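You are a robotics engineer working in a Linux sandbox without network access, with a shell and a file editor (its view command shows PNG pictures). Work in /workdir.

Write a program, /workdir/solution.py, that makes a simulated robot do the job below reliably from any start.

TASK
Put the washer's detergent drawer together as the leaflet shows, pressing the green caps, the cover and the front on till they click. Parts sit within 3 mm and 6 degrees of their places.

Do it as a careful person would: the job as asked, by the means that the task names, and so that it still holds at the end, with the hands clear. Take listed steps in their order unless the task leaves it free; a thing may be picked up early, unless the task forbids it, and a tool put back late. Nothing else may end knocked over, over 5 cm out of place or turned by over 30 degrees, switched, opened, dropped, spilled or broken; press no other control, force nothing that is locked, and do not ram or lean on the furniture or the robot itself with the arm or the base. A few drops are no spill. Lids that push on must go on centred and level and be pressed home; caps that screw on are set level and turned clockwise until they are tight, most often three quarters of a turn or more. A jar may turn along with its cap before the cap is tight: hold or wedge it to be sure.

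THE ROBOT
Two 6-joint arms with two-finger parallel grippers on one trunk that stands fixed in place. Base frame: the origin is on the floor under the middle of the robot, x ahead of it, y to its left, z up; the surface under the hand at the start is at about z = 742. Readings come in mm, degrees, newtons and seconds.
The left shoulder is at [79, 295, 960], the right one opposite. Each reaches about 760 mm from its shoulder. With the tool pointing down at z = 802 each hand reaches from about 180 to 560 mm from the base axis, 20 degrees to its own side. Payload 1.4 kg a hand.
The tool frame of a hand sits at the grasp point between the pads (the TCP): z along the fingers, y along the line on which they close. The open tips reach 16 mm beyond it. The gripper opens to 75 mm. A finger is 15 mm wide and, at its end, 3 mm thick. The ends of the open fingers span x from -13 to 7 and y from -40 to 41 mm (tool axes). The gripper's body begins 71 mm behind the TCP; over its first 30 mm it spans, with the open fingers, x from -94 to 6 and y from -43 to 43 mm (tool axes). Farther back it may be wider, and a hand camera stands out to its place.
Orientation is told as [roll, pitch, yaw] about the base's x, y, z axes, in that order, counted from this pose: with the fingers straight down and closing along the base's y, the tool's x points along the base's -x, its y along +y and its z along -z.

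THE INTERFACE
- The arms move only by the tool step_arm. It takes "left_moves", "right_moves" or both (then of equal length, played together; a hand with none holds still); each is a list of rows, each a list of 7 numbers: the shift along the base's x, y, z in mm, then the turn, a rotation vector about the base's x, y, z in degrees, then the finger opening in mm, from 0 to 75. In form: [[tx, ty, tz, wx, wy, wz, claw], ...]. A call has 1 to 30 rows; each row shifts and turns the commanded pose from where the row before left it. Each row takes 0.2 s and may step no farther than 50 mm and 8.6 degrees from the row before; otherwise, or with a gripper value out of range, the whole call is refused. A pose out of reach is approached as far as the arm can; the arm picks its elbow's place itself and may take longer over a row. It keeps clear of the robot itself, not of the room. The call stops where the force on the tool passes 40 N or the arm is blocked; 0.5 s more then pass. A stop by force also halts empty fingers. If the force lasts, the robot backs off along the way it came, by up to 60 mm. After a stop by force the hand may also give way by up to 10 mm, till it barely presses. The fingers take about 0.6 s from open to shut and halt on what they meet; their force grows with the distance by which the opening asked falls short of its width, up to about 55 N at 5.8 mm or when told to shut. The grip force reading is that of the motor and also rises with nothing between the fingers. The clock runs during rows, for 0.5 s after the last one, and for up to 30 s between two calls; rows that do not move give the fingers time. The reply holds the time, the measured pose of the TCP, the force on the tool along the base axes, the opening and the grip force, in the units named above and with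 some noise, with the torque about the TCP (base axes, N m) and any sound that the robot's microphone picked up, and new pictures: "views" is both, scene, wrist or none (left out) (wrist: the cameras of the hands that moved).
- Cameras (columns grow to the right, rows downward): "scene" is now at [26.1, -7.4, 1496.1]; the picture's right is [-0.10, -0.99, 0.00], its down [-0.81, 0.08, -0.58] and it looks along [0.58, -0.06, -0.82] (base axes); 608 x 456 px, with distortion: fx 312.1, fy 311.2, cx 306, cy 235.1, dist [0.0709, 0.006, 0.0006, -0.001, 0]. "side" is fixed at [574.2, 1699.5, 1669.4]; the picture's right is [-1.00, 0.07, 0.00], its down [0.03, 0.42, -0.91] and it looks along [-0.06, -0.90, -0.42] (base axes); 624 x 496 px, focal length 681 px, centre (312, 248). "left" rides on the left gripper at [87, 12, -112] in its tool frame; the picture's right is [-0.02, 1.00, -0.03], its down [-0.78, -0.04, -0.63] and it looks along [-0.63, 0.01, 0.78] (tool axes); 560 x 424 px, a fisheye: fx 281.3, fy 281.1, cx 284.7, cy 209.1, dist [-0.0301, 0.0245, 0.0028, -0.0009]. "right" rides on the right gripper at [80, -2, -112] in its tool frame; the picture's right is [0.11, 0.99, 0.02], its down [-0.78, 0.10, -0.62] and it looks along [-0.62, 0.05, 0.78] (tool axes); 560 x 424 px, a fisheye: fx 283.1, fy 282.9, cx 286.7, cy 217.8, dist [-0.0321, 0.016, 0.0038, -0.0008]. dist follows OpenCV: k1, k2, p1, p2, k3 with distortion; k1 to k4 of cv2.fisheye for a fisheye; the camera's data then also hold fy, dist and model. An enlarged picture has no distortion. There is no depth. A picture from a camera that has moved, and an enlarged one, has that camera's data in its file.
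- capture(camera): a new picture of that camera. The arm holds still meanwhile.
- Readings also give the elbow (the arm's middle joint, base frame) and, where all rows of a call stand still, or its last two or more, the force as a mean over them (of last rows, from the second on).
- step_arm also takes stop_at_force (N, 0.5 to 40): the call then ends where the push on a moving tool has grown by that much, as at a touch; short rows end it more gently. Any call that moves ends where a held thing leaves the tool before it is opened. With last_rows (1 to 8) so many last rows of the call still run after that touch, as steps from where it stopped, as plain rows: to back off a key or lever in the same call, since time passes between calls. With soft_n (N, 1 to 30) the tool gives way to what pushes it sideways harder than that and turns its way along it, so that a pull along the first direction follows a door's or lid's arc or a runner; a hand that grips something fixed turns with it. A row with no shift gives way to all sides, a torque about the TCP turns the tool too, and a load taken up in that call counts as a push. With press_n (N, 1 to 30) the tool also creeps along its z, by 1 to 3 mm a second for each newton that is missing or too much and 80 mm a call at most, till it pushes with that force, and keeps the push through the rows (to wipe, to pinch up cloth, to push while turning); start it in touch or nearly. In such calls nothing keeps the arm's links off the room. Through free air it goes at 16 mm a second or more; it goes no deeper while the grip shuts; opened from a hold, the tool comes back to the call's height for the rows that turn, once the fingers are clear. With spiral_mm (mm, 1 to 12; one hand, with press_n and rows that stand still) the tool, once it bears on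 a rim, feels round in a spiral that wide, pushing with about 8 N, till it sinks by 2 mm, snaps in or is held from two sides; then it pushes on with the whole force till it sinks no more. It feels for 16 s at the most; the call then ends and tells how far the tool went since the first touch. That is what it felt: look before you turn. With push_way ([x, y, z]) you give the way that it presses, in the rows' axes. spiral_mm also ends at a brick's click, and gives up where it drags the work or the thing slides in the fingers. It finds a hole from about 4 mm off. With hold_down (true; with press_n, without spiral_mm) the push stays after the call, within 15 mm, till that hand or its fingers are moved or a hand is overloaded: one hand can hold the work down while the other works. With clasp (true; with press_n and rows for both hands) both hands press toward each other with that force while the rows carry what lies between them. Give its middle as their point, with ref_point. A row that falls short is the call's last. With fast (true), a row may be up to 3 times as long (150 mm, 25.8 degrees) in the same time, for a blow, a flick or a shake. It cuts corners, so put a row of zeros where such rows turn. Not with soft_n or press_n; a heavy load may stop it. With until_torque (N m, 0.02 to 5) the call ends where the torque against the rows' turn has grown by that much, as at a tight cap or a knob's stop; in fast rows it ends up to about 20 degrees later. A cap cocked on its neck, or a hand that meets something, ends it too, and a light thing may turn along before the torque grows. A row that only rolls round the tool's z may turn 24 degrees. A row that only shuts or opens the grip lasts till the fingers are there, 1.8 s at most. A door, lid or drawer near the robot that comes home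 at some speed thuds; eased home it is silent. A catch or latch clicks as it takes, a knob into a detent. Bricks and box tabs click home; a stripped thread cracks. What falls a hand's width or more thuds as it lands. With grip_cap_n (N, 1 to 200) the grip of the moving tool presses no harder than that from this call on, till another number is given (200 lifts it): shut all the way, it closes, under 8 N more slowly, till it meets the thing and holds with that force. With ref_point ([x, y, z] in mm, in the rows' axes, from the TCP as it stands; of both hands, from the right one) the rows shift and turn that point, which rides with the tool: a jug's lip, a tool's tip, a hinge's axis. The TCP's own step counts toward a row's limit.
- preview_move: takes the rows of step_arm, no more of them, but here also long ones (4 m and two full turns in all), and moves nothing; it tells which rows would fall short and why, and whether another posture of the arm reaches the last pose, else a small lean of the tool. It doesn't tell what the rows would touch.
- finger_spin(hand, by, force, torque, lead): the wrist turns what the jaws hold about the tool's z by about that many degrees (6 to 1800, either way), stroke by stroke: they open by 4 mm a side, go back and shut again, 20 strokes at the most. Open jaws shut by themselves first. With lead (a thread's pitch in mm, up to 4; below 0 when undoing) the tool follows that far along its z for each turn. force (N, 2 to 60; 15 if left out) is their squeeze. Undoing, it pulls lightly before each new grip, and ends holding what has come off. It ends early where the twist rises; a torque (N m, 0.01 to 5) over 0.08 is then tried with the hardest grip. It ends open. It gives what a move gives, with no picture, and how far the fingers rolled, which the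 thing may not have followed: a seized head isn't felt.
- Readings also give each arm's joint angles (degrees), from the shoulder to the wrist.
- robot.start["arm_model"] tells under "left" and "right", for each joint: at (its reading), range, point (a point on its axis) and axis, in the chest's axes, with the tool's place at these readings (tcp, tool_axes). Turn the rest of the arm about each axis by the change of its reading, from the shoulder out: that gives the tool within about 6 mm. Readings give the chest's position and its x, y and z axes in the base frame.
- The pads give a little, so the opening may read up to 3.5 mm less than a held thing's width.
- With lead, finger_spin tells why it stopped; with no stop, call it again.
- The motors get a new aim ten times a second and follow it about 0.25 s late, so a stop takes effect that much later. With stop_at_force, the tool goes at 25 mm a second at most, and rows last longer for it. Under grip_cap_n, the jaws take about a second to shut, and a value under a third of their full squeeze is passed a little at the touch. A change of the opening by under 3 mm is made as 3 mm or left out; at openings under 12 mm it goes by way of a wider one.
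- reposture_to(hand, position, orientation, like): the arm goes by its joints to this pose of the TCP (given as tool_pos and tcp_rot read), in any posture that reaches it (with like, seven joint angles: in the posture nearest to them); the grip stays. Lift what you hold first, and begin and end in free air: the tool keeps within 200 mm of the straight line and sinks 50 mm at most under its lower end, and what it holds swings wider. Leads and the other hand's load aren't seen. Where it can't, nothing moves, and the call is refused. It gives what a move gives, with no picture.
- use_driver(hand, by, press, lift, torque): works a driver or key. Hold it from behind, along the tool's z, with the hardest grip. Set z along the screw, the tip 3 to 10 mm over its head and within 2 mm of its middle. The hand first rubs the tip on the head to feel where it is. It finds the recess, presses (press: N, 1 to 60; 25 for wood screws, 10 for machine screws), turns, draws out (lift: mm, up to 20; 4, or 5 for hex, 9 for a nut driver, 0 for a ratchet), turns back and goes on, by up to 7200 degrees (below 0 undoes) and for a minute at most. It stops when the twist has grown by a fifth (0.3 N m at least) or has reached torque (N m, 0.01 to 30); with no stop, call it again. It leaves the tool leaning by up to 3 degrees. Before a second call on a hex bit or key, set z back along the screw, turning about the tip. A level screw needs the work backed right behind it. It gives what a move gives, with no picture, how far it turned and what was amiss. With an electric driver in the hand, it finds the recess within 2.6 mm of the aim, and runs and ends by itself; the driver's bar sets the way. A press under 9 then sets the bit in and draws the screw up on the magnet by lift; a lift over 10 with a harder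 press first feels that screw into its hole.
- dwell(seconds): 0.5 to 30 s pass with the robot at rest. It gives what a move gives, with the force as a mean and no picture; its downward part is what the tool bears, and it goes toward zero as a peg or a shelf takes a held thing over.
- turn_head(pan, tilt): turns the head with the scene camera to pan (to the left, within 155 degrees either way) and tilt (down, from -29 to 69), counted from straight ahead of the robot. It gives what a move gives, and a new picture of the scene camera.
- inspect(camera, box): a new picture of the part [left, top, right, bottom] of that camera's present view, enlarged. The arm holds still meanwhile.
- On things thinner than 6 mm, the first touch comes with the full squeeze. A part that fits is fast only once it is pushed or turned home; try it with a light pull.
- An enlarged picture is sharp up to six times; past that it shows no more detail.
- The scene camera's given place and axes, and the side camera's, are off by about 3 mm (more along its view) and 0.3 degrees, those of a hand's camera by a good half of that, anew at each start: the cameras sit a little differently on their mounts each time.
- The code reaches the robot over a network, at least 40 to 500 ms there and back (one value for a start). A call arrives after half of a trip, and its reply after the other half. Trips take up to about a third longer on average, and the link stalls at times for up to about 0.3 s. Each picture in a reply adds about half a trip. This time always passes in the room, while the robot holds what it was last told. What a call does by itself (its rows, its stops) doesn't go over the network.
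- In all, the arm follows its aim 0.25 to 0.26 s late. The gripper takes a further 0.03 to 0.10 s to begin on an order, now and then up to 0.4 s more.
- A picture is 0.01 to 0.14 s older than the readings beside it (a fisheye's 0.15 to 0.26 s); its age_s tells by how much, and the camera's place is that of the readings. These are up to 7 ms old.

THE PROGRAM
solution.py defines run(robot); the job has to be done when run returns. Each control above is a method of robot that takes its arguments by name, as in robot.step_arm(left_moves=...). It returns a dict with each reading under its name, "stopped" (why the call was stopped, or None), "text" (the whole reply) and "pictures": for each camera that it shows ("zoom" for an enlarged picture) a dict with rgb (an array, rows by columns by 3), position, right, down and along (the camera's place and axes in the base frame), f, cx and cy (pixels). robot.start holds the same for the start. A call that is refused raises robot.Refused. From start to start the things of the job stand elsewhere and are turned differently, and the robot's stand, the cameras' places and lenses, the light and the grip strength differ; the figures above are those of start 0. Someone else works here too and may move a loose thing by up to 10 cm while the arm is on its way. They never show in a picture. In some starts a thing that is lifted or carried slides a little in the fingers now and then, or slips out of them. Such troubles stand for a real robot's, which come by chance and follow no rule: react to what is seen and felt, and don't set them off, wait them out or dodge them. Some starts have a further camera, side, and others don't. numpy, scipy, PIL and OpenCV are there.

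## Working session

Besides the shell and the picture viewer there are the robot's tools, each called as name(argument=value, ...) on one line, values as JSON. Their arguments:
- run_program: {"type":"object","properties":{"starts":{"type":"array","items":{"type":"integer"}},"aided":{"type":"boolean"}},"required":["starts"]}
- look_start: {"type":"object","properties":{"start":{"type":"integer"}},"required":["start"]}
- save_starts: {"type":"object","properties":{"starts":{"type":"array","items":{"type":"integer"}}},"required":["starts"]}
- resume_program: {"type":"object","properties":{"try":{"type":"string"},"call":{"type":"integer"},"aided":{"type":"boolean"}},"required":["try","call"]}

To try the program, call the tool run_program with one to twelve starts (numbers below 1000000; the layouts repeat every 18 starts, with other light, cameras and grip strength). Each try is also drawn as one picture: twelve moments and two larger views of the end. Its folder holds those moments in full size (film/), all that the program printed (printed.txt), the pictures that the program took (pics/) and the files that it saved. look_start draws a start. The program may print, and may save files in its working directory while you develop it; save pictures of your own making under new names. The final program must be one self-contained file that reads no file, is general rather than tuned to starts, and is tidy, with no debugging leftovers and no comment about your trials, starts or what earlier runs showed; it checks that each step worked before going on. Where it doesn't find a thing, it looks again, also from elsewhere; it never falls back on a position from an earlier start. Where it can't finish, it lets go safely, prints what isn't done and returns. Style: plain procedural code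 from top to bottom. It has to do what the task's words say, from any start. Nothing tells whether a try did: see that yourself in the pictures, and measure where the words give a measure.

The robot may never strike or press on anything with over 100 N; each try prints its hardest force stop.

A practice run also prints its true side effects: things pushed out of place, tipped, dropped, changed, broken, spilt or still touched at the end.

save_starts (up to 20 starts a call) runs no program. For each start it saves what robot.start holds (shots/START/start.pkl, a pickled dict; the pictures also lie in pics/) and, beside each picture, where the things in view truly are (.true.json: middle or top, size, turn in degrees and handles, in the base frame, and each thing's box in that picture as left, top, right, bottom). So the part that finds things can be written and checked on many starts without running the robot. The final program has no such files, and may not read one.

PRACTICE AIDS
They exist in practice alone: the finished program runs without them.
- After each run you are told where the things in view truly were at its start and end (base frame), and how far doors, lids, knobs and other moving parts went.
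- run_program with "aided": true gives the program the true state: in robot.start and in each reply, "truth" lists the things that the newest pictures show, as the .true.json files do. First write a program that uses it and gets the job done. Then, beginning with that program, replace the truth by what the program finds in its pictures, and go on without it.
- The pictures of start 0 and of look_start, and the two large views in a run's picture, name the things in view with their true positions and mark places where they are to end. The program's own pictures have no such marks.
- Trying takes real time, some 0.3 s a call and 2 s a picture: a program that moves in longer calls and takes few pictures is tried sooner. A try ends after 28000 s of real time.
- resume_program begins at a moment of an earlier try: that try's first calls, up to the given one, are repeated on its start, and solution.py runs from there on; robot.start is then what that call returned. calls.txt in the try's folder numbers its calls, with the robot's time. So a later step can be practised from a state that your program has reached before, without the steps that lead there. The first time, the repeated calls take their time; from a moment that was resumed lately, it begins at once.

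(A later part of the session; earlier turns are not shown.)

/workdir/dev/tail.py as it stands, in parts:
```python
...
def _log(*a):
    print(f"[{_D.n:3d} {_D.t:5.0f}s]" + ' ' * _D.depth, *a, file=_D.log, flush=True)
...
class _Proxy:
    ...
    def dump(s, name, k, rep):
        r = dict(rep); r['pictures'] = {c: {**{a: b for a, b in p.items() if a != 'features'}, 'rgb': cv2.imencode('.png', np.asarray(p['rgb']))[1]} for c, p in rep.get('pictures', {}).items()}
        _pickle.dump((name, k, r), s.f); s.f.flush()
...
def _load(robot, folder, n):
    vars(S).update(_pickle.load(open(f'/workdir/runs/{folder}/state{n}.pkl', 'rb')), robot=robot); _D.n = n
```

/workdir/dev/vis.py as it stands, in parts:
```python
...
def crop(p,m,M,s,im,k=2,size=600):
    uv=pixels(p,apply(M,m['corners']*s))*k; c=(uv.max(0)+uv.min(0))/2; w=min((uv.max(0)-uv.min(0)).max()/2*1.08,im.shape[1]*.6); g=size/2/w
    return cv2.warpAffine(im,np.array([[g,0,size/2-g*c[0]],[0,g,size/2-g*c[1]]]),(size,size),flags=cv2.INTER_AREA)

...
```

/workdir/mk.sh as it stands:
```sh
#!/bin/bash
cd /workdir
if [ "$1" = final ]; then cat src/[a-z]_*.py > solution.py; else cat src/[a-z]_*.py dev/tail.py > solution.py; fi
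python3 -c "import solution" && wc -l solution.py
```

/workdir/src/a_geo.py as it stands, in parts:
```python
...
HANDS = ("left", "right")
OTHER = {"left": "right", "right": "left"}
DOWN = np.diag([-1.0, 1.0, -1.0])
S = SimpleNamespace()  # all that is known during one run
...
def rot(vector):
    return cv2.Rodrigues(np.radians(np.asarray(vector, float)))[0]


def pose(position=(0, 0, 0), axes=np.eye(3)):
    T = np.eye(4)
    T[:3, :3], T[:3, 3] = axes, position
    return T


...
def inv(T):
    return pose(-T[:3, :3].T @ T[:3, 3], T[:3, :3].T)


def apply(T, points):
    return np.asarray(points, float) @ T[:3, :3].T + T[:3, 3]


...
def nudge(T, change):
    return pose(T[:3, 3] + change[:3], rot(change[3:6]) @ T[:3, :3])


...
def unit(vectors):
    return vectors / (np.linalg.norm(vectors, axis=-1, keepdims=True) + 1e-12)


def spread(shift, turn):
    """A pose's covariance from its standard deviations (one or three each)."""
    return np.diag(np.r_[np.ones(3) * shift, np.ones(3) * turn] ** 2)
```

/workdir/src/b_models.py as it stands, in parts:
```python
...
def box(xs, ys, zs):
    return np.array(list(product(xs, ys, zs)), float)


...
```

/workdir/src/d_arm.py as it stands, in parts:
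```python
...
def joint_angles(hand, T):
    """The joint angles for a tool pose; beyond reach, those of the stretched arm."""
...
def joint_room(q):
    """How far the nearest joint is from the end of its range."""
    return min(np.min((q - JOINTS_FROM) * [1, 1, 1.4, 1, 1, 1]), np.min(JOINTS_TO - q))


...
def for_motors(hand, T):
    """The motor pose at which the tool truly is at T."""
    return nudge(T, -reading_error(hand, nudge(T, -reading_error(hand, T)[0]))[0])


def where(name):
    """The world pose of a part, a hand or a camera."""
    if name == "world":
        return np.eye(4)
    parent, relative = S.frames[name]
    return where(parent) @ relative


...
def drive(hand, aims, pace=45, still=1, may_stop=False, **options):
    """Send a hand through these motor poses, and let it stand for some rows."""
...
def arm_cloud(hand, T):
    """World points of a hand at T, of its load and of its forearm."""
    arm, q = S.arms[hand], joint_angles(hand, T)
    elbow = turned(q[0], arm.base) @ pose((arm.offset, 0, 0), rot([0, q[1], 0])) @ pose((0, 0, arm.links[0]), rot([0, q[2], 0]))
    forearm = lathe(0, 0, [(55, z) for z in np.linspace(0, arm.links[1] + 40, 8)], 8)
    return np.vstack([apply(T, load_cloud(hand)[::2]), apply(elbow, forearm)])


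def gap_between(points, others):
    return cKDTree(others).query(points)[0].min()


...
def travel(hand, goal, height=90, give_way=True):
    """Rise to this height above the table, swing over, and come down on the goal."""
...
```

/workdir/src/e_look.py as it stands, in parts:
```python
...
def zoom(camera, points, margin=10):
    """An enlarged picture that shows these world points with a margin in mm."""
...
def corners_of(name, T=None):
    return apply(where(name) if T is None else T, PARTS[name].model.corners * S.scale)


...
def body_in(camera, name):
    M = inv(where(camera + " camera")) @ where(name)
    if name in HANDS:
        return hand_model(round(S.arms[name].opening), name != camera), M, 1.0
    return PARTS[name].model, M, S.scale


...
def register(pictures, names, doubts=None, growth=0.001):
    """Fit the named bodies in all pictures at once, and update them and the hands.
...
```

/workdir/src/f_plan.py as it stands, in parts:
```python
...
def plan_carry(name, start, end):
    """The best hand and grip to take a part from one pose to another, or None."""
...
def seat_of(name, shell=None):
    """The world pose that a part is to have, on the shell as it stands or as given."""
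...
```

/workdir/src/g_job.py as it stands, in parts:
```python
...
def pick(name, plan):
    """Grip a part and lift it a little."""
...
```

```bash
cd /workdir && ls runs/ runs/014_start1 runs/014_start1/pics | head -120; cat lg.sh; cat dev/resume.py dev/dimfit.py dev/t_fing.py dev/replay.py dev/ed.py dev/data.py
```

```text
runs/:
002_start1
003_start0
004_start18
004_start19
004_start20
004_start21
004_start22
004_start23
004_start24
004_start25
004_start26
004_start27
004_start28
004_start29
005_start0
006_start1
007_start1
008_start1
009_start1
010_start1
011_start1
012_start1
013_start1
014_start1

runs/014_start1:
calls.txt
film
film.png
log.txt
o258_gate.jpg
o260_gate.jpg
o270_gate.jpg
o275_gate.jpg
o278_gate.jpg
o289_gate.jpg
o292_front.jpg
o294_front.jpg
o304_front.jpg
o309_front.jpg
o312_front.jpg
o327_front.jpg
o342_front.jpg
o359_front.jpg
pics
printed.txt
replies.pkl
solution.py
state256.pkl
state289.pkl

runs/014_start1/pics:
298_zoom.json
298_zoom.png
300_zoom.json
300_zoom.png
302_zoom.json
302_zoom.png
312_zoom.json
312_zoom.png
317_zoom.json
317_zoom.png
318_zoom.json
318_zoom.png
320_zoom.json
320_zoom.png
321_zoom.json
321_zoom.png
332_zoom.json
332_zoom.png
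333_zoom.json
333_zoom.png
336_zoom.json
336_zoom.png
338_zoom.json
338_zoom.png
348_zoom.json
348_zoom.png
353_zoom.json
353_zoom.png
354_zoom.json
354_zoom.png
356_zoom.json
356_zoom.png
357_zoom.json
357_zoom.png
371_zoom.json
371_zoom.png
372_zoom.json
372_zoom.png
387_zoom.json
387_zoom.png
388_zoom.json
388_zoom.png
405_zoom.json
405_zoom.png
406_zoom.json
406_zoom.png
#!/bin/bash
# lg.sh run [from [to]] : condensed log ; V=1 also moves ; V=2 also hand errors
f=$(ls -d /workdir/runs/$1* | head -1)/log.txt
awk -v a=${2:-0} -v b=${3:-99999} '{s=$0; sub(/^\[ */,"",s); n=s+0; if (substr($0,1,1)!="[" || (n>=a && n<=b)) print}' $f | sed 's/  */ /g; s/\[ /[/g; s/^\[\([0-9]*\) [0-9]*s\]/\1/; s/-0\.0/0/g; s/\b0\.0\b/0/g' | { if [ -z "$V" ]; then grep -v '^[0-9]* \. [lr] [^!]*$'; else cat; fi; } | { if [ "$V" != 2 ]; then grep -v '^[0-9]* \(left\|right\) moved'; else cat; fi; } | sed "s/; the commanded pose now lies on the row's line, as far along as the tool got//; s/: the force on the tool changed by as much as was asked//; s/ scale [0-9.]* o[0-9]*_[a-z]*.jpg//" | cut -c1-${W:-260}
def resume(robot):
    _load(robot,'011_start1',256)
    for name in STEPS[6:]: fit_part(name)
    for hand in HANDS: park(hand)
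"""Generic dimension calibration with the src machinery. shape(par)->solids. views: list of dict(pic,M,scale,doubt(7x7),others,kw)."""
import sys; sys.path[:0]=['/workdir','/workdir/dev']
import numpy as np, solution as X
from solution import *
def edge_index(solids, model):
    """for every edge point of model: (i,j,t) into stacked corners"""
    C=np.vstack(solids); out=np.zeros((len(model.edges),3)); best=np.full(len(model.edges),1e9); o=0
    P=model.edges[:,:3]
    for c in solids:
        h=ConvexHull(c); pairs={tuple(sorted(np.delete(s,k))) for s in h.simplices for k in range(3)}
        for i,j in pairs:
            a,b=c[i],c[j]; t=np.clip((P-a)@(b-a)/((b-a)@(b-a)),0,1); d=np.linalg.norm(a+t[:,None]*(b-a)-P,axis=1)
            m=d<best-1e-9; best[m]=d[m]; out[m]=np.c_[np.full(m.sum(),i+o),np.full(m.sum(),j+o),t[m]]
        o+=len(c)
    return out
def dimfit(shape,par,free,views,iters=6,post=lambda m:m,sig=1.0,outline_only=False,widths=None):
    par=dict(par); p0=dict(par)
    for v in views: v.setdefault('M0',v['M']); v.setdefault('s0',v['scale'])
    for it in range(iters):
        cache={}
        A=np.eye(len(free))/sig**2; b=-np.array([par[k]-p0[k] for k in free])/sig**2; back=[]; fs=[]
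        for v in views:
            key=tuple(sorted(v.get('kw',{}).items()))
            if key not in cache:
                sol=shape(par,**dict(key)); m=post(build(sol)); idx=edge_index(sol,m); C=np.vstack(sol)
                m.edges=np.c_[m.edges,np.arange(len(m.edges))]
                dP=[]
                for k in free:
                    dC=(np.vstack(shape({**par,k:par[k]+.01},**dict(key)))-C)*100
                    dP.append(dC[idx[:,0].astype(int)]*(1-idx[:,2:])+dC[idx[:,1].astype(int)]*idx[:,2:])
                cache[key]=m,np.array(dP).reshape(len(free),len(m.edges),3)
            m,dP=cache[key]; body=(m,v['M'],v['scale']); v['body']=body
            sc=scan_edges(v['pic'],body,v.get('others',()),7 if not widths else int(7*max(1,widths[it]/1.5)))
            if sc is None: continue
            e,_,ol=visible_edges(v['pic'],body,v.get('others',()),900 if (not widths or int(7*max(1,widths[it]/1.5))<8) else 450)
            if outline_only: sc.strength=sc.strength*ol[:,None]; sc.total=e[ol,12].sum()
            Jp=np.einsum('ni,kni->nk',sc.J[:,:3],dP[:,e[:,-1].astype(int)]@v['M'][:3,:3].T*v['scale'])
            sc.J=np.c_[sc.J,Jp]
            H,g,f=match(sc,np.zeros(7+len(free)),widths[it] if widths else max(1,2-it*.3)); fs.append(f); v['found']=f
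            F=np.linalg.inv(v['doubt']); H[:7,:7]+=F; g[:7]-=F@np.r_[diff(v['M'],v['M0']),100*(v['scale']-v['s0'])]
            Hi=np.linalg.inv(H[:7,:7]); A+=H[7:,7:]-H[7:,:7]@Hi@H[:7,7:]; b+=g[7:]-H[7:,:7]@Hi@g[:7]; back.append((v,Hi,H[:7,7:],g[:7]))
        d=np.linalg.solve(A,b) if free else np.zeros(0)
        for k,x in zip(free,d): par[k]+=x
        for v,Hi,B,g in back:
            c=Hi@(g-B@d); v['M']=nudge(v['M'],c); v['scale']+=c[6]/100
        print(it,'found %.3f'%np.mean(fs),flush=True)
    if free: print({k:(round(float(par[k]),2),round(float(s),2)) for k,s in zip(free,np.sqrt(np.diag(np.linalg.inv(A))))})
    return par
from dimfit import *
import data,glob,pickle
Z=[15,8,0,-15,-30,-45]
par={}
for i,(z,x0,x1,y0,y1) in enumerate([(15,-5.2,5.6,-0.1,2.5),(8,-12,6,0,3.6),(0,-19.5,6.2,0,4.8),(-15,-32,6.5,0.8,8),(-30,-44.6,6.7,1.5,14.3),(-45,-58,6.3,2.5,21.4)]):
    par.update({f'z{i}':z,f'a{i}':x0,f'b{i}':x1,f'i{i}':y0,f'o{i}':y1,f'f{i}':y1-.05})
def shape(p,opening=75):
    sol=[box((-94, 6), (-44, 44), (-101, -71))]
    for s in(-1,1):
        cuts=[np.array([(p[f'a{i}'],s*(opening/2+p[f'i{i}']),p[f'z{i}']),(p[f'b{i}'],s*(opening/2+p[f'i{i}']),p[f'z{i}']),(p[f'b{i}'],s*(opening/2+p[f'o{i}']),p[f'z{i}']),(p[f'a{i}'],s*(opening/2+p[f'o{i}']),p[f'z{i}'])]) for i in range(6)]
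        sol+=[np.vstack(q) for q in zip(cuts,cuts[1:])]
    return sol
def post(m): m.edges=m.edges[m.edges[:,2]>-22]; return m
S.rng=np.random.default_rng(0)
views=[]
for st in range(18):
    s=pickle.load(open(f'/workdir/shots/{st}/start.pkl','rb'))
    for h in HANDS:
        pic=s['pictures'][h]; views.append(dict(pic=pic,M=inv(camera_pose(pic))@motor_pose(s,h),scale=1.,doubt=with_growth(spread((1.8,1.8,3.5),.18)),kw=dict(opening=75),tag=(st,h)))
for cam,h,z,T,op in pickle.load(open('/workdir/runs/006_start1/shots.pkl','rb')):
    if cam!='scene': views.append(dict(pic=z,M=inv(camera_pose(z))@T,scale=1.,doubt=with_growth(spread((1.8,1.8,3.5),.18) if cam==h else spread(15,3)),kw=dict(opening=round(op)),tag=(cam,h,round(op))))
for v in views:
    m=post(build(shape(par,**v['kw']))); v['M0']=v['M']
    f,b=fit(v['pic'],(m,v['M'],1.),v['doubt'],(),8 if v['doubt'][0,0]>50 else 1); v['M']=b[1]
free=['z0']+[f'{c}{i}' for i in range(5) for c in 'abio' if not(c=='i' and i<2)]
par['i0']=0
par=dimfit(shape,par,free,views,12,post,sig=1.,outline_only=True)
D=[]
for v in views:
    d=diff(v['M'],v['M0']); D.append(d); print(v['tag'],d,round(v['found'],2))
print(np.mean(D[:36],0),np.std(D[:36],0))
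from mont import mont
mont([X._draw(v['pic'],[(v['body'],())]) for v in views[36:]],'/tmp/m1.png',4,.55)
"""Offline: replays recorded replies (ignores the arguments). usage: Replay(folder, n) continues after call n"""
import sys,pickle,glob,os; sys.path[:0]=['/workdir','/workdir/dev']
import numpy as np, cv2, solution as X
from solution import *
def replies(folder):
    f=open(glob.glob(f'/workdir/runs/{folder}*')[0]+'/replies.pkl','rb') if not os.path.exists(f'/workdir/runs/{folder}') else open(f'/workdir/runs/{folder}/replies.pkl','rb'); R=[]
    while True:
        try: R.append(pickle.load(f))
        except EOFError: return R
def dec(r): return {**r,'pictures':{c:{**p,'rgb':cv2.imdecode(p['rgb'],1)} for c,p in r['pictures'].items()}}
class Done(Exception): pass
class Replay:
    class Refused(Exception): pass
    def __init__(s,folder,n=0): s.R=replies(folder); s.i=n; s.start=dec(s.R[n][2])
    def __getattr__(s,name):
        def call(**k):
            s.i+=1
            if s.i>=len(s.R): raise Done('end of record')
            if s.R[s.i][0]!=name: raise Done(f'diverged at {s.i}: {name} vs {s.R[s.i][0]}')
            return dec(s.R[s.i][2])
        return call
os.makedirs('/tmp/o',exist_ok=True); X._D.dir='/tmp/o'; X._D.log=sys.stdout
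if __name__=='__main__':
    try: X._run(X._Proxy(Replay(sys.argv[1])))
    except Done as e: print(e)
def sub(p,*pairs):
    p=p if p.startswith('/') else '/workdir/src/'+p; s=open(p).read()
    for a,b in zip(pairs[::2],pairs[1::2]):
        assert a in s,(p,a); s=s.replace(a,b)
    open(p,'w').write(s)
def func(p,name,new):
    """replace a top-level function"""
    import re
    p='/workdir/src/'+p; s=open(p).read()
    i=s.index('def '+name+'('); m=re.search(r'\n\n\n(?=\S|$)',s[i:]); j=i+m.end() if m else len(s)
    open(p,'w').write(s[:i]+(new.strip('\n')+('\n\n\n' if m else '\n') if new else '')+s[j:])
import json,glob,numpy as np
from PIL import Image
NAMES={'detergent drawer shell':'shell','softener cup':'blue','bleach cup':'yellow','liquid gate':'gate','powder sieve':'sieve','siphon cap':'cap','cup cover':'cover','drawer front':'front','grey cup tray':'cuptray','grey panel tray':'paneltray'}
def load(f):
    p=json.load(open(f[:-3]+'json')); p['rgb']=np.array(Image.open(f).convert('RGB'))
    for k in('position','right','down','along','dist'):
        if k in p: p[k]=np.array(p[k])
    return p
def truth(s):
    th={}
    for f in glob.glob(f'/workdir/shots/{s%18}/pics/*.true.json'):
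        for t in json.load(open(f))['things']:
            if t['name'] in NAMES: th[(NAMES[t['name']],tuple(t['centre']))]=t
    out={}
    for k in sorted(th): out[k[0] if k[0] not in out else k[0]+'2']=th[k]
    return out
```

View /workdir/runs/014_start1/o327_front.jpg

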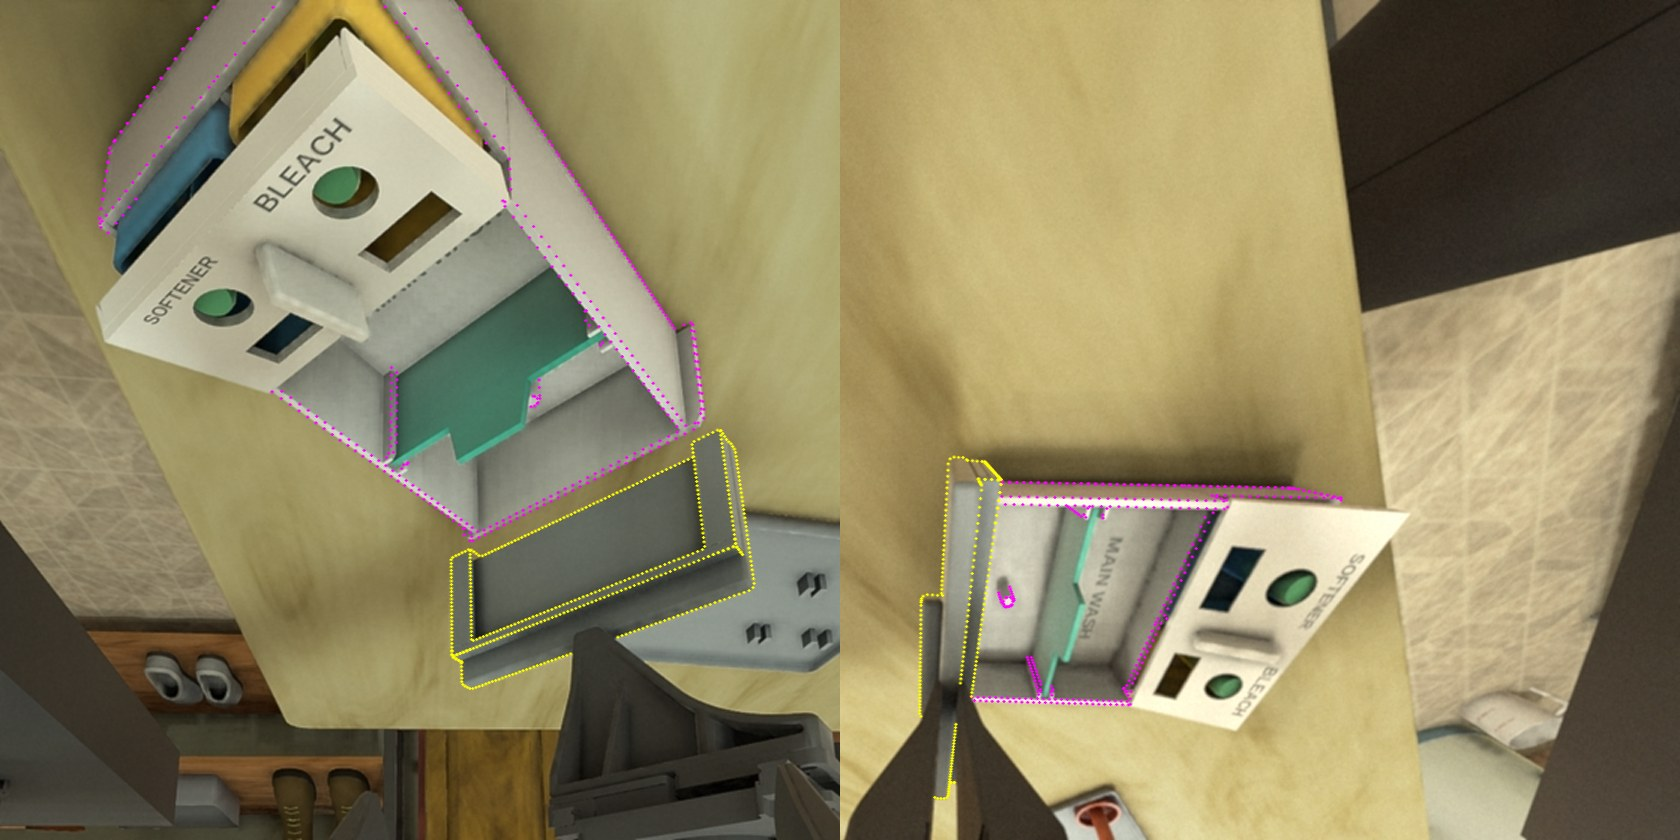

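View /workdir/runs/014_start1/o292_front.jpg

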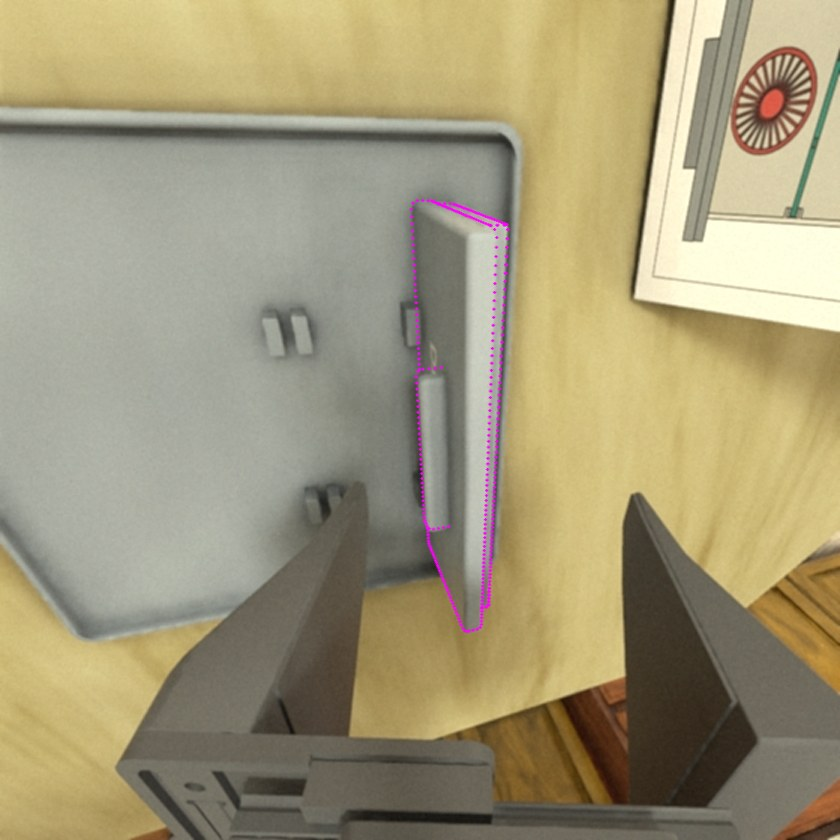

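```bash
cd /workdir && ./lg.sh 014 289 400 | cut -c1-230; python3 -c "
from PIL import Image
a=Image.open('runs/014_start1/pics/371_zoom.png'); print(a.size)
a=a.crop((280,260,520,480)).resize((1200,1100),Image.BICUBIC); 
import numpy as np
b=np.asarray(a).astype(float); b=np.clip((b/255)**0.7*300,0,255).astype('uint8'); Image.fromarray(b).save('/tmp/a.png')"; tail -5 runs/014_start1/calls.txt | cut -c1-200
```

```text
289 REG ['left', 'right'] {'shell': 0.82, 'gate': 0.69} (1.0s)
289 shell [350.6 3.0 746.1 -0.1 0 45.7] moved [-0.6 -1.1 0.1 0.1 0 -0.2]
289 gate [372.4 -17.7 750.3 0.4 0 -134.1] moved [-0.2 0.4 -0.4 0.1 -0.2 0] VS SEAT [0.4 -0.2 1.2 0.3 0 -179.8]
289 > fit_part front
289 PLAN right cost 22 lean 0 w 8 pick 22/28 put 0/18 end [419.3 -64.0 746.2 -0.1 0 45.7]
289 > pick front
292 REG ['right'] {'front': 0.72} (0.8s)
292 front [648.1 -216.0 748.7 -0.4 -0.1 -93.6] moved [2.5 -0.5 -0.4 -0.2 0.1 -0.2]
294 REG ['right'] {'front': 0.7} (0.5s)
294 front [648.3 -216.0 748.7 -0.4 -0.3 -93.6] moved [0.2 0 0 -0.1 0 0]
304 REG ['right'] {'front': 0.77} (0.1s)
304 front [655.3 -217.9 777.9 15.1 -0.5 -93.4] moved [1.4 -1.8 1.5 1.7 0.5 0]
304 > insert front
306 plan_watch (array([369.6, 98.1, 996.3]), array([-24.3, 2.6, 88.8, 60.6, 29.8, 43.1])) (0.7s)
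309 REG ['left', 'right'] {'shell': 0.84, 'front': 0.75} (0.9s)
309 shell [349.8 3.4 746.0 -0.2 0.1 45.7] moved [-0.8 0.4 -0.1 -0.1 0 0]
309 front [427.9 -67.9 816.5 -0.7 0.9 42.9] moved [0.7 1.3 5.0 -1.2 0.7 0] VS SEAT [3.3 -10.0 70.2 -0.5 0.8 -2.8]
312 REG ['left', 'right'] {'shell': 0.79, 'front': 0.77} (0.9s)
312 shell [349.9 3.2 746.0 -0.1 0.1 45.7] moved [0.1 -0.2 0 0 0 0]
312 front [418.6 -63.7 804.2 -0.7 0.7 44.9] moved [0.2 -0.1 -0.1 0 0 0] VS SEAT [-0.1 -0.1 58.0 -0.5 0.6 -0.8]
315 ENTER [-0.9 -0.1 4.2 0 0.1 -0.1]
316 ENTERED [0.6 0.4 -1.2 0.2 -0.4 0.2]
317 ENTERED [0.2 0.4 -1.0 0.4 -0.6 0.2]
318 ENTERED [-0.6 -0.3 -1.1 0.3 -0.4 0.1]
319 ENTERED [-0.5 -0.3 -1.0 0.2 -0.2 0.1]
320 ENTERED [-0.5 -0.3 -1.0 0.2 -0.2 0.1]
321 ENTERED [0.3 -0.2 -0.7 0 0 0.1]
322 ENTERED [-0.4 0.6 -0.6 0 0 0.2]
323 ENTERED [0.1 0 -0.8 0 0 0.1]
324 ENTERED [0 0.1 -0.8 0 0.3 -0.1]
327 REG ['left', 'right'] {'shell': 0.79, 'front': 0.79} (1.2s)
327 shell [349.7 3.0 745.8 -0.1 0.1 45.6] moved [-0.2 -0.3 -0.2 0 0 0]
327 front [419.9 -65.7 804.2 -1.3 0.7 44.1] moved [0.1 0.1 0.1 0 0.2 0] VS SEAT [-0.1 -2.4 58.2 -1.1 0.6 -1.6]
330 ENTER [-0.1 -0.3 2.3 -0.1 0 -0.1]
331 ENTERED [-0.3 1.1 1.1 0.2 -0.3 0]
332 ENTERED [0.1 0.2 0.8 0.2 -0.3 -0.1]
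333 ENTERED [0 -0.1 0.6 0.1 -0.3 -0.1]
334 ENTERED [0 -0.1 0.6 0.1 -0.3 -0.1]
335 ENTERED [0 0.1 0.7 0.1 -0.3 -0.1]
336 ENTERED [0.3 -0.6 0.9 0.1 -0.3 -0.1]
337 ENTERED [0.1 -0.5 0.7 0.1 -0.3 -0.1]
338 ENTERED [0.1 -0.2 0.9 0 -0.2 -0.1]
339 ENTERED [0.8 1.1 1.1 -0.2 0.3 0]
342 REG ['left', 'right'] {'shell': 0.77, 'front': 0.79} (0.8s)
342 shell [349.9 3.0 746.0 -0.1 0.1 45.6] moved [0.2 0 0.1 0 0 0]
342 front [419.2 -66.1 800.1 -1.2 0.6 44.1] moved [-0.3 0.1 0.2 0 -0.3 0] VS SEAT [-1.1 -2.1 54.0 -1.1 0.6 -1.6]
347 ENTER [-0.3 -0.5 2.3 -0.1 -0.1 0]
348 ENTERED [1.1 1.1 -0.9 0.4 -0.4 0]
349 ENTERED [1.0 0.8 -0.7 0.5 -0.6 0]
350 ENTERED [0.4 1.6 -0.5 0.4 -0.6 0.1]
351 ENTERED [0.3 0.3 -0.9 0.3 -0.4 0]
352 ENTERED [0.1 0.4 -0.8 0.4 -0.4 0]
353 ENTERED [0.1 -0.1 -0.6 0.1 0.2 0.1]
354 ENTERED [0.5 0.3 -0.5 0.2 -0.1 0.1]
355 ENTERED [0.2 -0.5 -0.5 0 -0.1 0]
356 ENTERED [0 -0.4 -0.7 0 -0.1 0]
359 REG ['left', 'right'] {'shell': 0.81, 'front': 0.79} (0.7s)
359 shell [349.8 3.1 745.9 -0.1 0 45.6] moved [-0.1 0.1 -0.1 0 0 -0.1]
359 front [422.1 -65.9 806.0 -1.5 0.4 43.8] moved [0.4 0 -0.1 0 0.3 0] VS SEAT [1.3 -4.2 59.8 -1.4 0.3 -1.7]
362 ENTER [0.2 0.1 3.1 -0.3 -0.2 -0.3]
363 ENTERED [0.6 -0.1 -0.8 0.1 -0.1 -0.1]
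364 ENTERED [0.2 0 -0.5 0.3 -0.2 0]
365 ENTERED [0.2 0 -0.5 0.3 -0.2 0]
366 ENTERED [0 -0.1 -0.8 0.1 -0.1 0.1]
367 ENTERED [0.4 0 -0.7 0.1 -0.1 0.2]
368 ENTERED [0.8 -1.0 -1.3 0.1 0 0.1]
369 ENTERED [-0.1 1.2 -0.6 0.2 -0.1 0.2]
370 ENTERED [0.1 -0.3 -0.7 0.1 -0.2 0.1]
371 ENTERED [-0.8 0.4 -0.7 0 -0.1 0.2]
371 SETBACK insert the front does not go in
371 Traceback (most recent call last):
 File "solution.py", line 1364, in run
 resume(robot)
 ~~~~~~^^^^^^^
 File "<string>", line 3, in resume
 File "solution.py", line 1319, in g
 try: r = f(*a, **k)
 ~^^^^^^^^^
 File "solution.py", line 1248, in fit_part
 insert(name, plan)
 ~~~~~~^^^^^^^^^^^^
 File "solution.py", line 1319, in g
 try: r = f(*a, **k)
 ~^^^^^^^^^
 File "solution.py", line 1228, in insert
 raise Setback(f"the {name} does not go in")
<run_path>.Setback: the front does not go in

371 END cpu 14s wall 268s
(560, 560)
367 750.5 s step_arm
368 751.9 s step_arm
369 753.5 s step_arm
370 755.1 s step_arm
371 756.5 s step_arm
```

View /tmp/a.png

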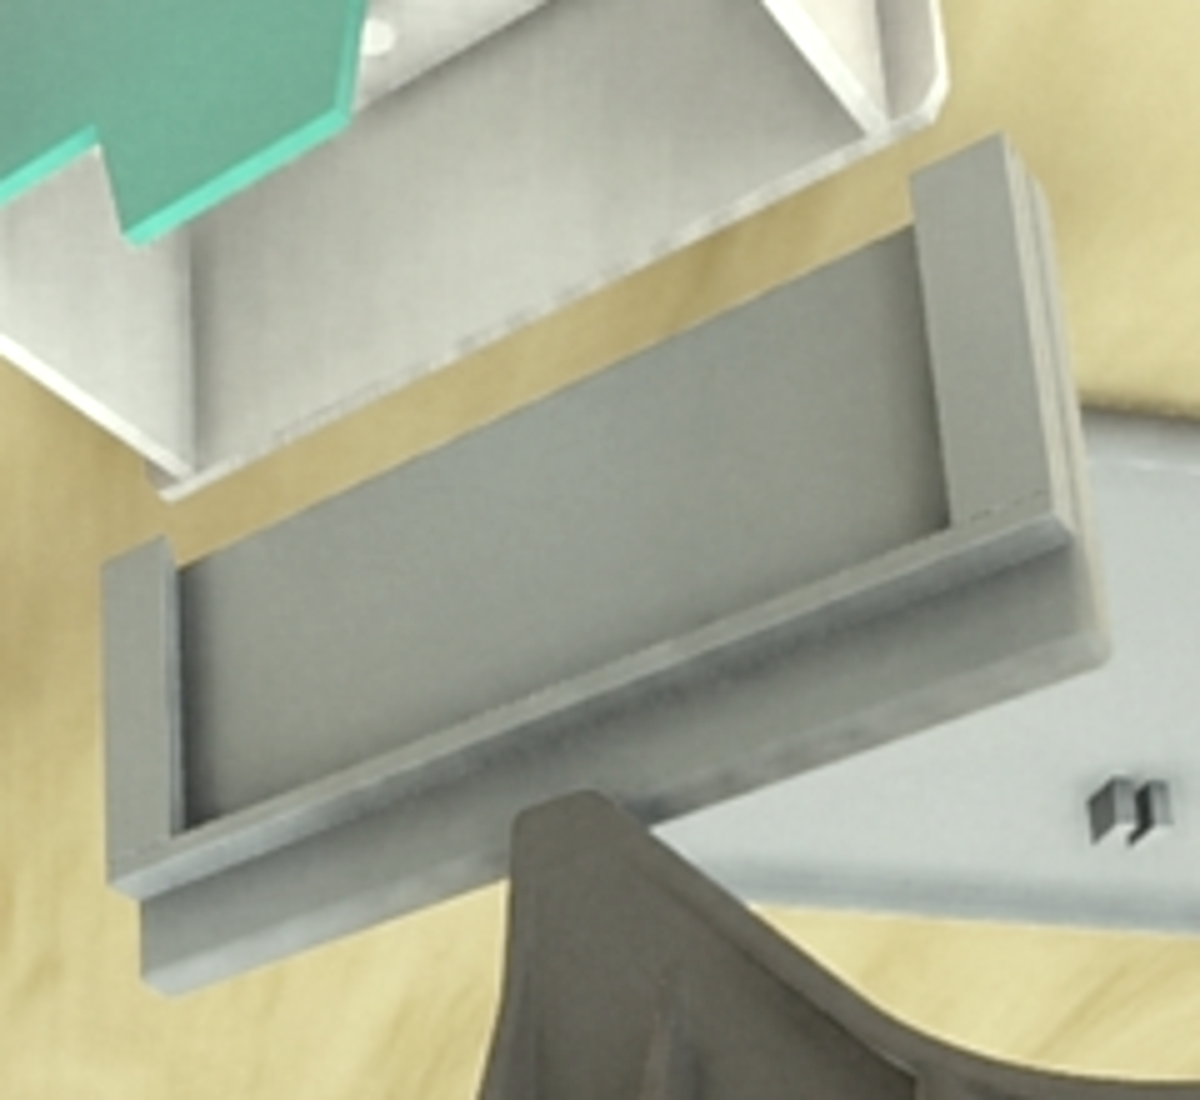

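```bash
cd /workdir && cat > dev/resume.py <<'EOF'
def resume(robot):
    _load(robot,'011_start1',256)
    name='front'
    plan = plan_carry(name, where(name), seat_of(name))
    pick(name, plan)
    h=plan.hand; o=OTHER[h]; shots=[]
    def best_roll(hand,p,z):
        opts=[]
        for a in range(0,360,10):
            x=unit(np.cross([0,0,1.],z)); R=np.c_[x,np.cross(z,x),z]@rot([0,0,a]); T=pose(p,R)
            opts.append((joint_room(joint_angles(hand,T)),T))
        return opts
    T=pose((380,-130,960),rot([65,0,0])@DOWN)
    _log('q',joint_angles(h,T))
    travel(h,T)
    mount=S.frames[o+' camera'][1]
    for d,dist in (((0,0,-1),200),((0,0.5,-1),200),((0.5,0.3,-1),200),((-0.5,0.3,-1),200),((0,-0.5,-1),200),((0,-1,-0.5),220),((0,1,-0.5),220)):
        F=where(name); sight=-F[:3,:3]@unit(np.array(d,float)); target=apply(F,(0,5,10))
        opts=[]
        for a in range(0,360,10):
            x=unit(np.cross([0.01,0,1.],sight)); R=np.c_[x,np.cross(sight,x),sight]@rot([0,0,a])@rot([0,12,0])
            post=pose(target-dist*sight-R@mount[:3,3],R)
            pts=arm_cloud(o,post)
            if gap_between(pts,arm_cloud(h,where(h)))>35 and pts[:,2].min()>S.table+90: opts.append((joint_room(joint_angles(o,post)),post))
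        if not opts or max(r for r,_ in opts)<3: _log('no view',d); continue
        post=max(opts,key=lambda r:r[0])[1]
        travel(o,nudge(post,np.r_[0,80,30,0,0,0]),give_way=False)
        drive(o,[for_motors(o,post)],15,still=2)
        pic=zoom(o,corners_of(name),25)
        register({o:pic},[name],{k:spread(6,1.5) for k in HANDS})
        shots.append((pic,inv(where(o+' camera'))@where(name),body_in(o,h)[1],S.arms[h].opening))
        for s in (-1,1):
            pic=zoom(o,apply(where(name),box((50*s,72*s),(-3,12),(0,10))),8)
            shots.append((pic,inv(where(o+' camera'))@where(name),body_in(o,h)[1],S.arms[h].opening))
        drive(o,[for_motors(o,nudge(post,np.r_[0,80,30,0,0,0]))],25)
    for s in shots: s[0].pop('features',None)
    _pickle.dump(shots,open('shots.pkl','wb'))
EOF
./mk.sh
```

```text
1370 solution.py
```

resume_program(try="011_start1", call=256)

```text
start 1: the program ran to its end; ended at 624 s after 33 calls; force stops 0; side effects: disp front is still touched; picture: runs/015_start1/film.png
truly, at the start (base frame, mm): detergent drawer shell middle [543.0, -11.0, 766.0], turned 74.0 degrees; softener cup middle [536.0, 239.0, 768.0], turned 80.0 degrees; bleach cup middle [536.0, 327.0, 768.0], turned 63.0 degrees; liquid gate middle [604.0, -218.0, 776.0], turned 87.0 degrees; powder sieve middle [453.0, 220.0, 775.0], turned 11.0 degrees; siphon cap middle [450.0, 331.0, 773.0], turned -39.0 degrees; siphon cap middle [486.0, 290.0, 773.0], turned -72.0 degrees; cup cover middle [547.0, -208.0, 759.0], turned 96.0 degrees; drawer front middle [653.0, -220.0, 778.0], turned -93.0 degrees; green t-shirt middle [573.0, 569.0, 777.0], its own corners (two of the hem, then the upper outer ends) [[493.0, 569.0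, 745.0], [567.0, 591.0, 743.0], [596.0, 472.0, 742.0], [509.0, 638.0, 744.0]], the middle of its top edge [669.0, 522.0, 743.0], 17% lying open; grey panel tray middle [586.0, -217.0, 749.0], turned -93.0 degrees; grey cup tray middle [514.0, 278.0, 750.0], turned -95.0 degrees
truly, at the end (base frame, mm): detergent drawer shell middle [352.0, 3.0, 766.0], turned 47.0 degrees; softener cup middle [291.0, 26.0, 768.0], turned 47.0 degrees; bleach cup middle [328.0, 66.0, 768.0], turned 47.0 degrees; liquid gate middle [625.0, -219.0, 776.0], turned 87.0 degrees; powder sieve middle [453.0, 220.0, 775.0], turned 11.0 degrees; siphon cap middle [321.0, 73.0, 780.0], turned -72.0 degrees; siphon cap middle [283.0, 33.0, 780.0], turned -147.0 degrees; cup cover middle [311.0, 40.0, 806.0], turned 47.0 degrees; drawer front middle [386.0, -100.0, 932.0], turned 2.0 degrees; grey panel tray middle [604.0, -218.0, 749.0], turned -93.0 degrees; grey cup tray middle [514.0, 278.0, 750.0], turned -95.0 degrees
calls 289 cpu 6s wall 67s
```

```bash
cd /workdir && V=1 ./lg.sh 015 | cut -c1-200; ls runs/015_start1 runs/015_start1/pics; cat mont.py
```

```text
256 PLAN right cost 21 lean 0 w 8 pick 21/28 put 0/18 end [419.9 -64.4 745.8 0.2 0.1 44.8]
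256 > pick front
257 . r 20 [345.1 -278.1 0.7] at [652.9 -219.9 871.9] F [-3.4 0.4 0.4] o 75.0 0 
258 REG ['right'] {'front': 0.76} (1.0s)
258 front [647.2 -215.4 749.1 -0.5 0 -93.6] moved [1.5 0.1 0 -0.2 0.2 -0.2]
259 . r 3 [5.9 -0.1 -10.6] at [657.7 -222.0 859.8] F [-14.4 0.2 -0.7] o 40.0 0 
260 REG ['right'] {'front': 0.71} (0.7s)
260 front [647.0 -215.5 749.1 -0.5 -0.1 -93.6] moved [-0.1 -0.1 0 -0.1 0 0]
261 . r 2 [-1.3 2.1 -6.8] at [654.1 -221.9 846.3] F [4.8 0.2 1.0] o 28.0 0.1 
262 . r 2 [1.0 2.3 -3.2] at [657.0 -218.9 845.3] F [5.7 0.4 0.4] o 28.0 0 
263 . r 3 [-1.0 0.7 -11.8] at [656.1 -218.9 833.5] F [4.1 0 -0.6] o 28.0 0 
264 . r 2 [-0.5 0.7 -6.9] at [654.8 -217.1 826.2] F [5.9 -0.5 0.1] o 28.0 0 
265 . r 2 [0.3 -0.4 -2.7] at [655.3 -217.2 825.8] F [-2.9 -1.6 0.1] o 28.0 0.1 
266 . r 4 [0 0 0] at [656.5 -217.5 827.9] F [3.4 0.6 1.1] o 9.4 8.6 {'grip_cap_n': 9} 
267 . r 7 [1.7 -0.4 23.0] at [657.1 -218.3 848.5] F [-11.8 -1.6 -1.6] o 7.0 30.5 
268 . r 4 [0 0 0] at [657.2 -217.8 848.6] F [-2.5 0.1 0.4] o 6.9 51.3 {'grip_cap_n': 45} 
269 . r 7 [0.8 -0.4 25.9] at [657.3 -218.3 873.1] F [-3.7 0.4 -1.2] o 6.9 50.7 
270 REG ['right'] {'front': 0.74} (0.3s)
270 front [666.6 -217.8 793.6 15.9 0.6 -93.1] moved [-0.7 -1.9 6.9 1.7 1.4 -0.1]
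270 q [3.0 23.2 89.9 60.4 -64.8 7.1]
271 . r 30 [-277.3 77.4 87.7] at [382.9 -142.5 959.7] F [2.6 -0.6 -0.6] o 6.9 50.9 
271 no view (0, 0, -1)
272 . l 16 [-65.5 -82.3 83.0] at [372.3 81.9 987.4] F [2.5 0.9 -0.3] o 75.0 0 
273 . l 8 [2.7 -78.1 -33.0] at [371.4 5.0 953.4] F [-1.1 1.6 0.6] o 75.0 0.1 
274 REG ['left'] {'front': 0.9} (0.2s)
274 front [382.6 -70.6 918.1 61.2 3.0 0.7] moved [0.1 0 0.2 -0.3 -0.3 0.2]
277 . l 5 [-3.1 78.5 32.2] at [368.2 80.6 986.8] F [2.2 -1.0 -0.6] o 75.0 0 
277 no view (0.5, 0.3, -1)
278 . l 12 [-6.4 -1.0 -8.9] at [364.9 81.2 978.0] F [2.8 -1.1 -0.2] o 75.0 0.1 
279 . l 8 [1.7 -78.2 -32.7] at [362.7 4.1 944.3] F [-1.2 0.7 1.5] o 75.0 0 
280 REG ['left'] {'front': 0.85} (0.2s)
280 front [383.0 -71.4 918.3 61.0 3.0 0.9] moved [0 0 0.1 0.1 0.2 0]
283 . l 5 [-1.7 78.1 32.1] at [364.7 78.4 979.2] F [1.2 -1.5 -1.5] o 75.0 0.2 
283 no view (0, -0.5, -1)
283 no view (0, -1, -0.5)
284 . l 23 [-5.4 -16.2 57.3] at [358.2 65.6 1035.6] F [-2.6 2.4 -2.2] o 75.0 0.1 
285 . l 8 [4.0 -76.9 -31.5] at [361.2 -11.2 1003.9] F [-1.6 1.4 -1.9] o 75.0 0 
286 REG ['left'] {'front': 0.62} (1.1s)
286 front [381.9 -70.8 919.8 60.8 2.9 0.2] moved [0.2 0 0 0.2 -0.6 0.1]
289 . l 5 [-4.7 77.2 31.9] at [359.2 64.7 1034.2] F [0 -0.6 -0.4] o 75.0 0.1 
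289 END cpu 6s wall 67s
runs/015_start1:
calls.txt
film
film.png
log.txt
o258_front.jpg
o260_front.jpg
o270_front.jpg
o274_front.jpg
o280_front.jpg
o286_front.jpg
pics
printed.txt
replies.pkl
shots.pkl
solution.py

runs/015_start1/pics:
298_zoom.json
298_zoom.png
300_zoom.json
300_zoom.png
302_zoom.json
302_zoom.png
312_zoom.json
312_zoom.png
317_zoom.json
317_zoom.png
318_zoom.json
318_zoom.png
319_zoom.json
319_zoom.png
323_zoom.json
323_zoom.png
324_zoom.json
324_zoom.png
325_zoom.json
325_zoom.png
329_zoom.json
329_zoom.png
330_zoom.json
330_zoom.png
332_zoom.json
332_zoom.png
import sys,numpy as np
from PIL import Image
def mont(files,out,cols=3,scale=1.0):
    ims=[Image.open(f).convert('RGB') if isinstance(f,str) else Image.fromarray(f) for f in files]
    ims=[i.resize((int(i.width*scale),int(i.height*scale)),Image.LANCZOS) if scale!=1 else i for i in ims]
    w=max(i.width for i in ims);h=max(i.height for i in ims)
    M=Image.new('RGB',(w*min(cols,len(ims)),h*((len(ims)+cols-1)//cols)))
    for k,i in enumerate(ims): M.paste(i,(k%cols*w,k//cols*h))
    M.save(out)
if __name__=='__main__':
    mont(sys.argv[4:],sys.argv[1],int(sys.argv[2]),float(sys.argv[3]))
```

```bash
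cd /workdir && python3 mont.py /tmp/a.png 3 1 runs/015_start1/pics/{317,318,319,323,324,325}_zoom.png
```

```text
(no output)
```

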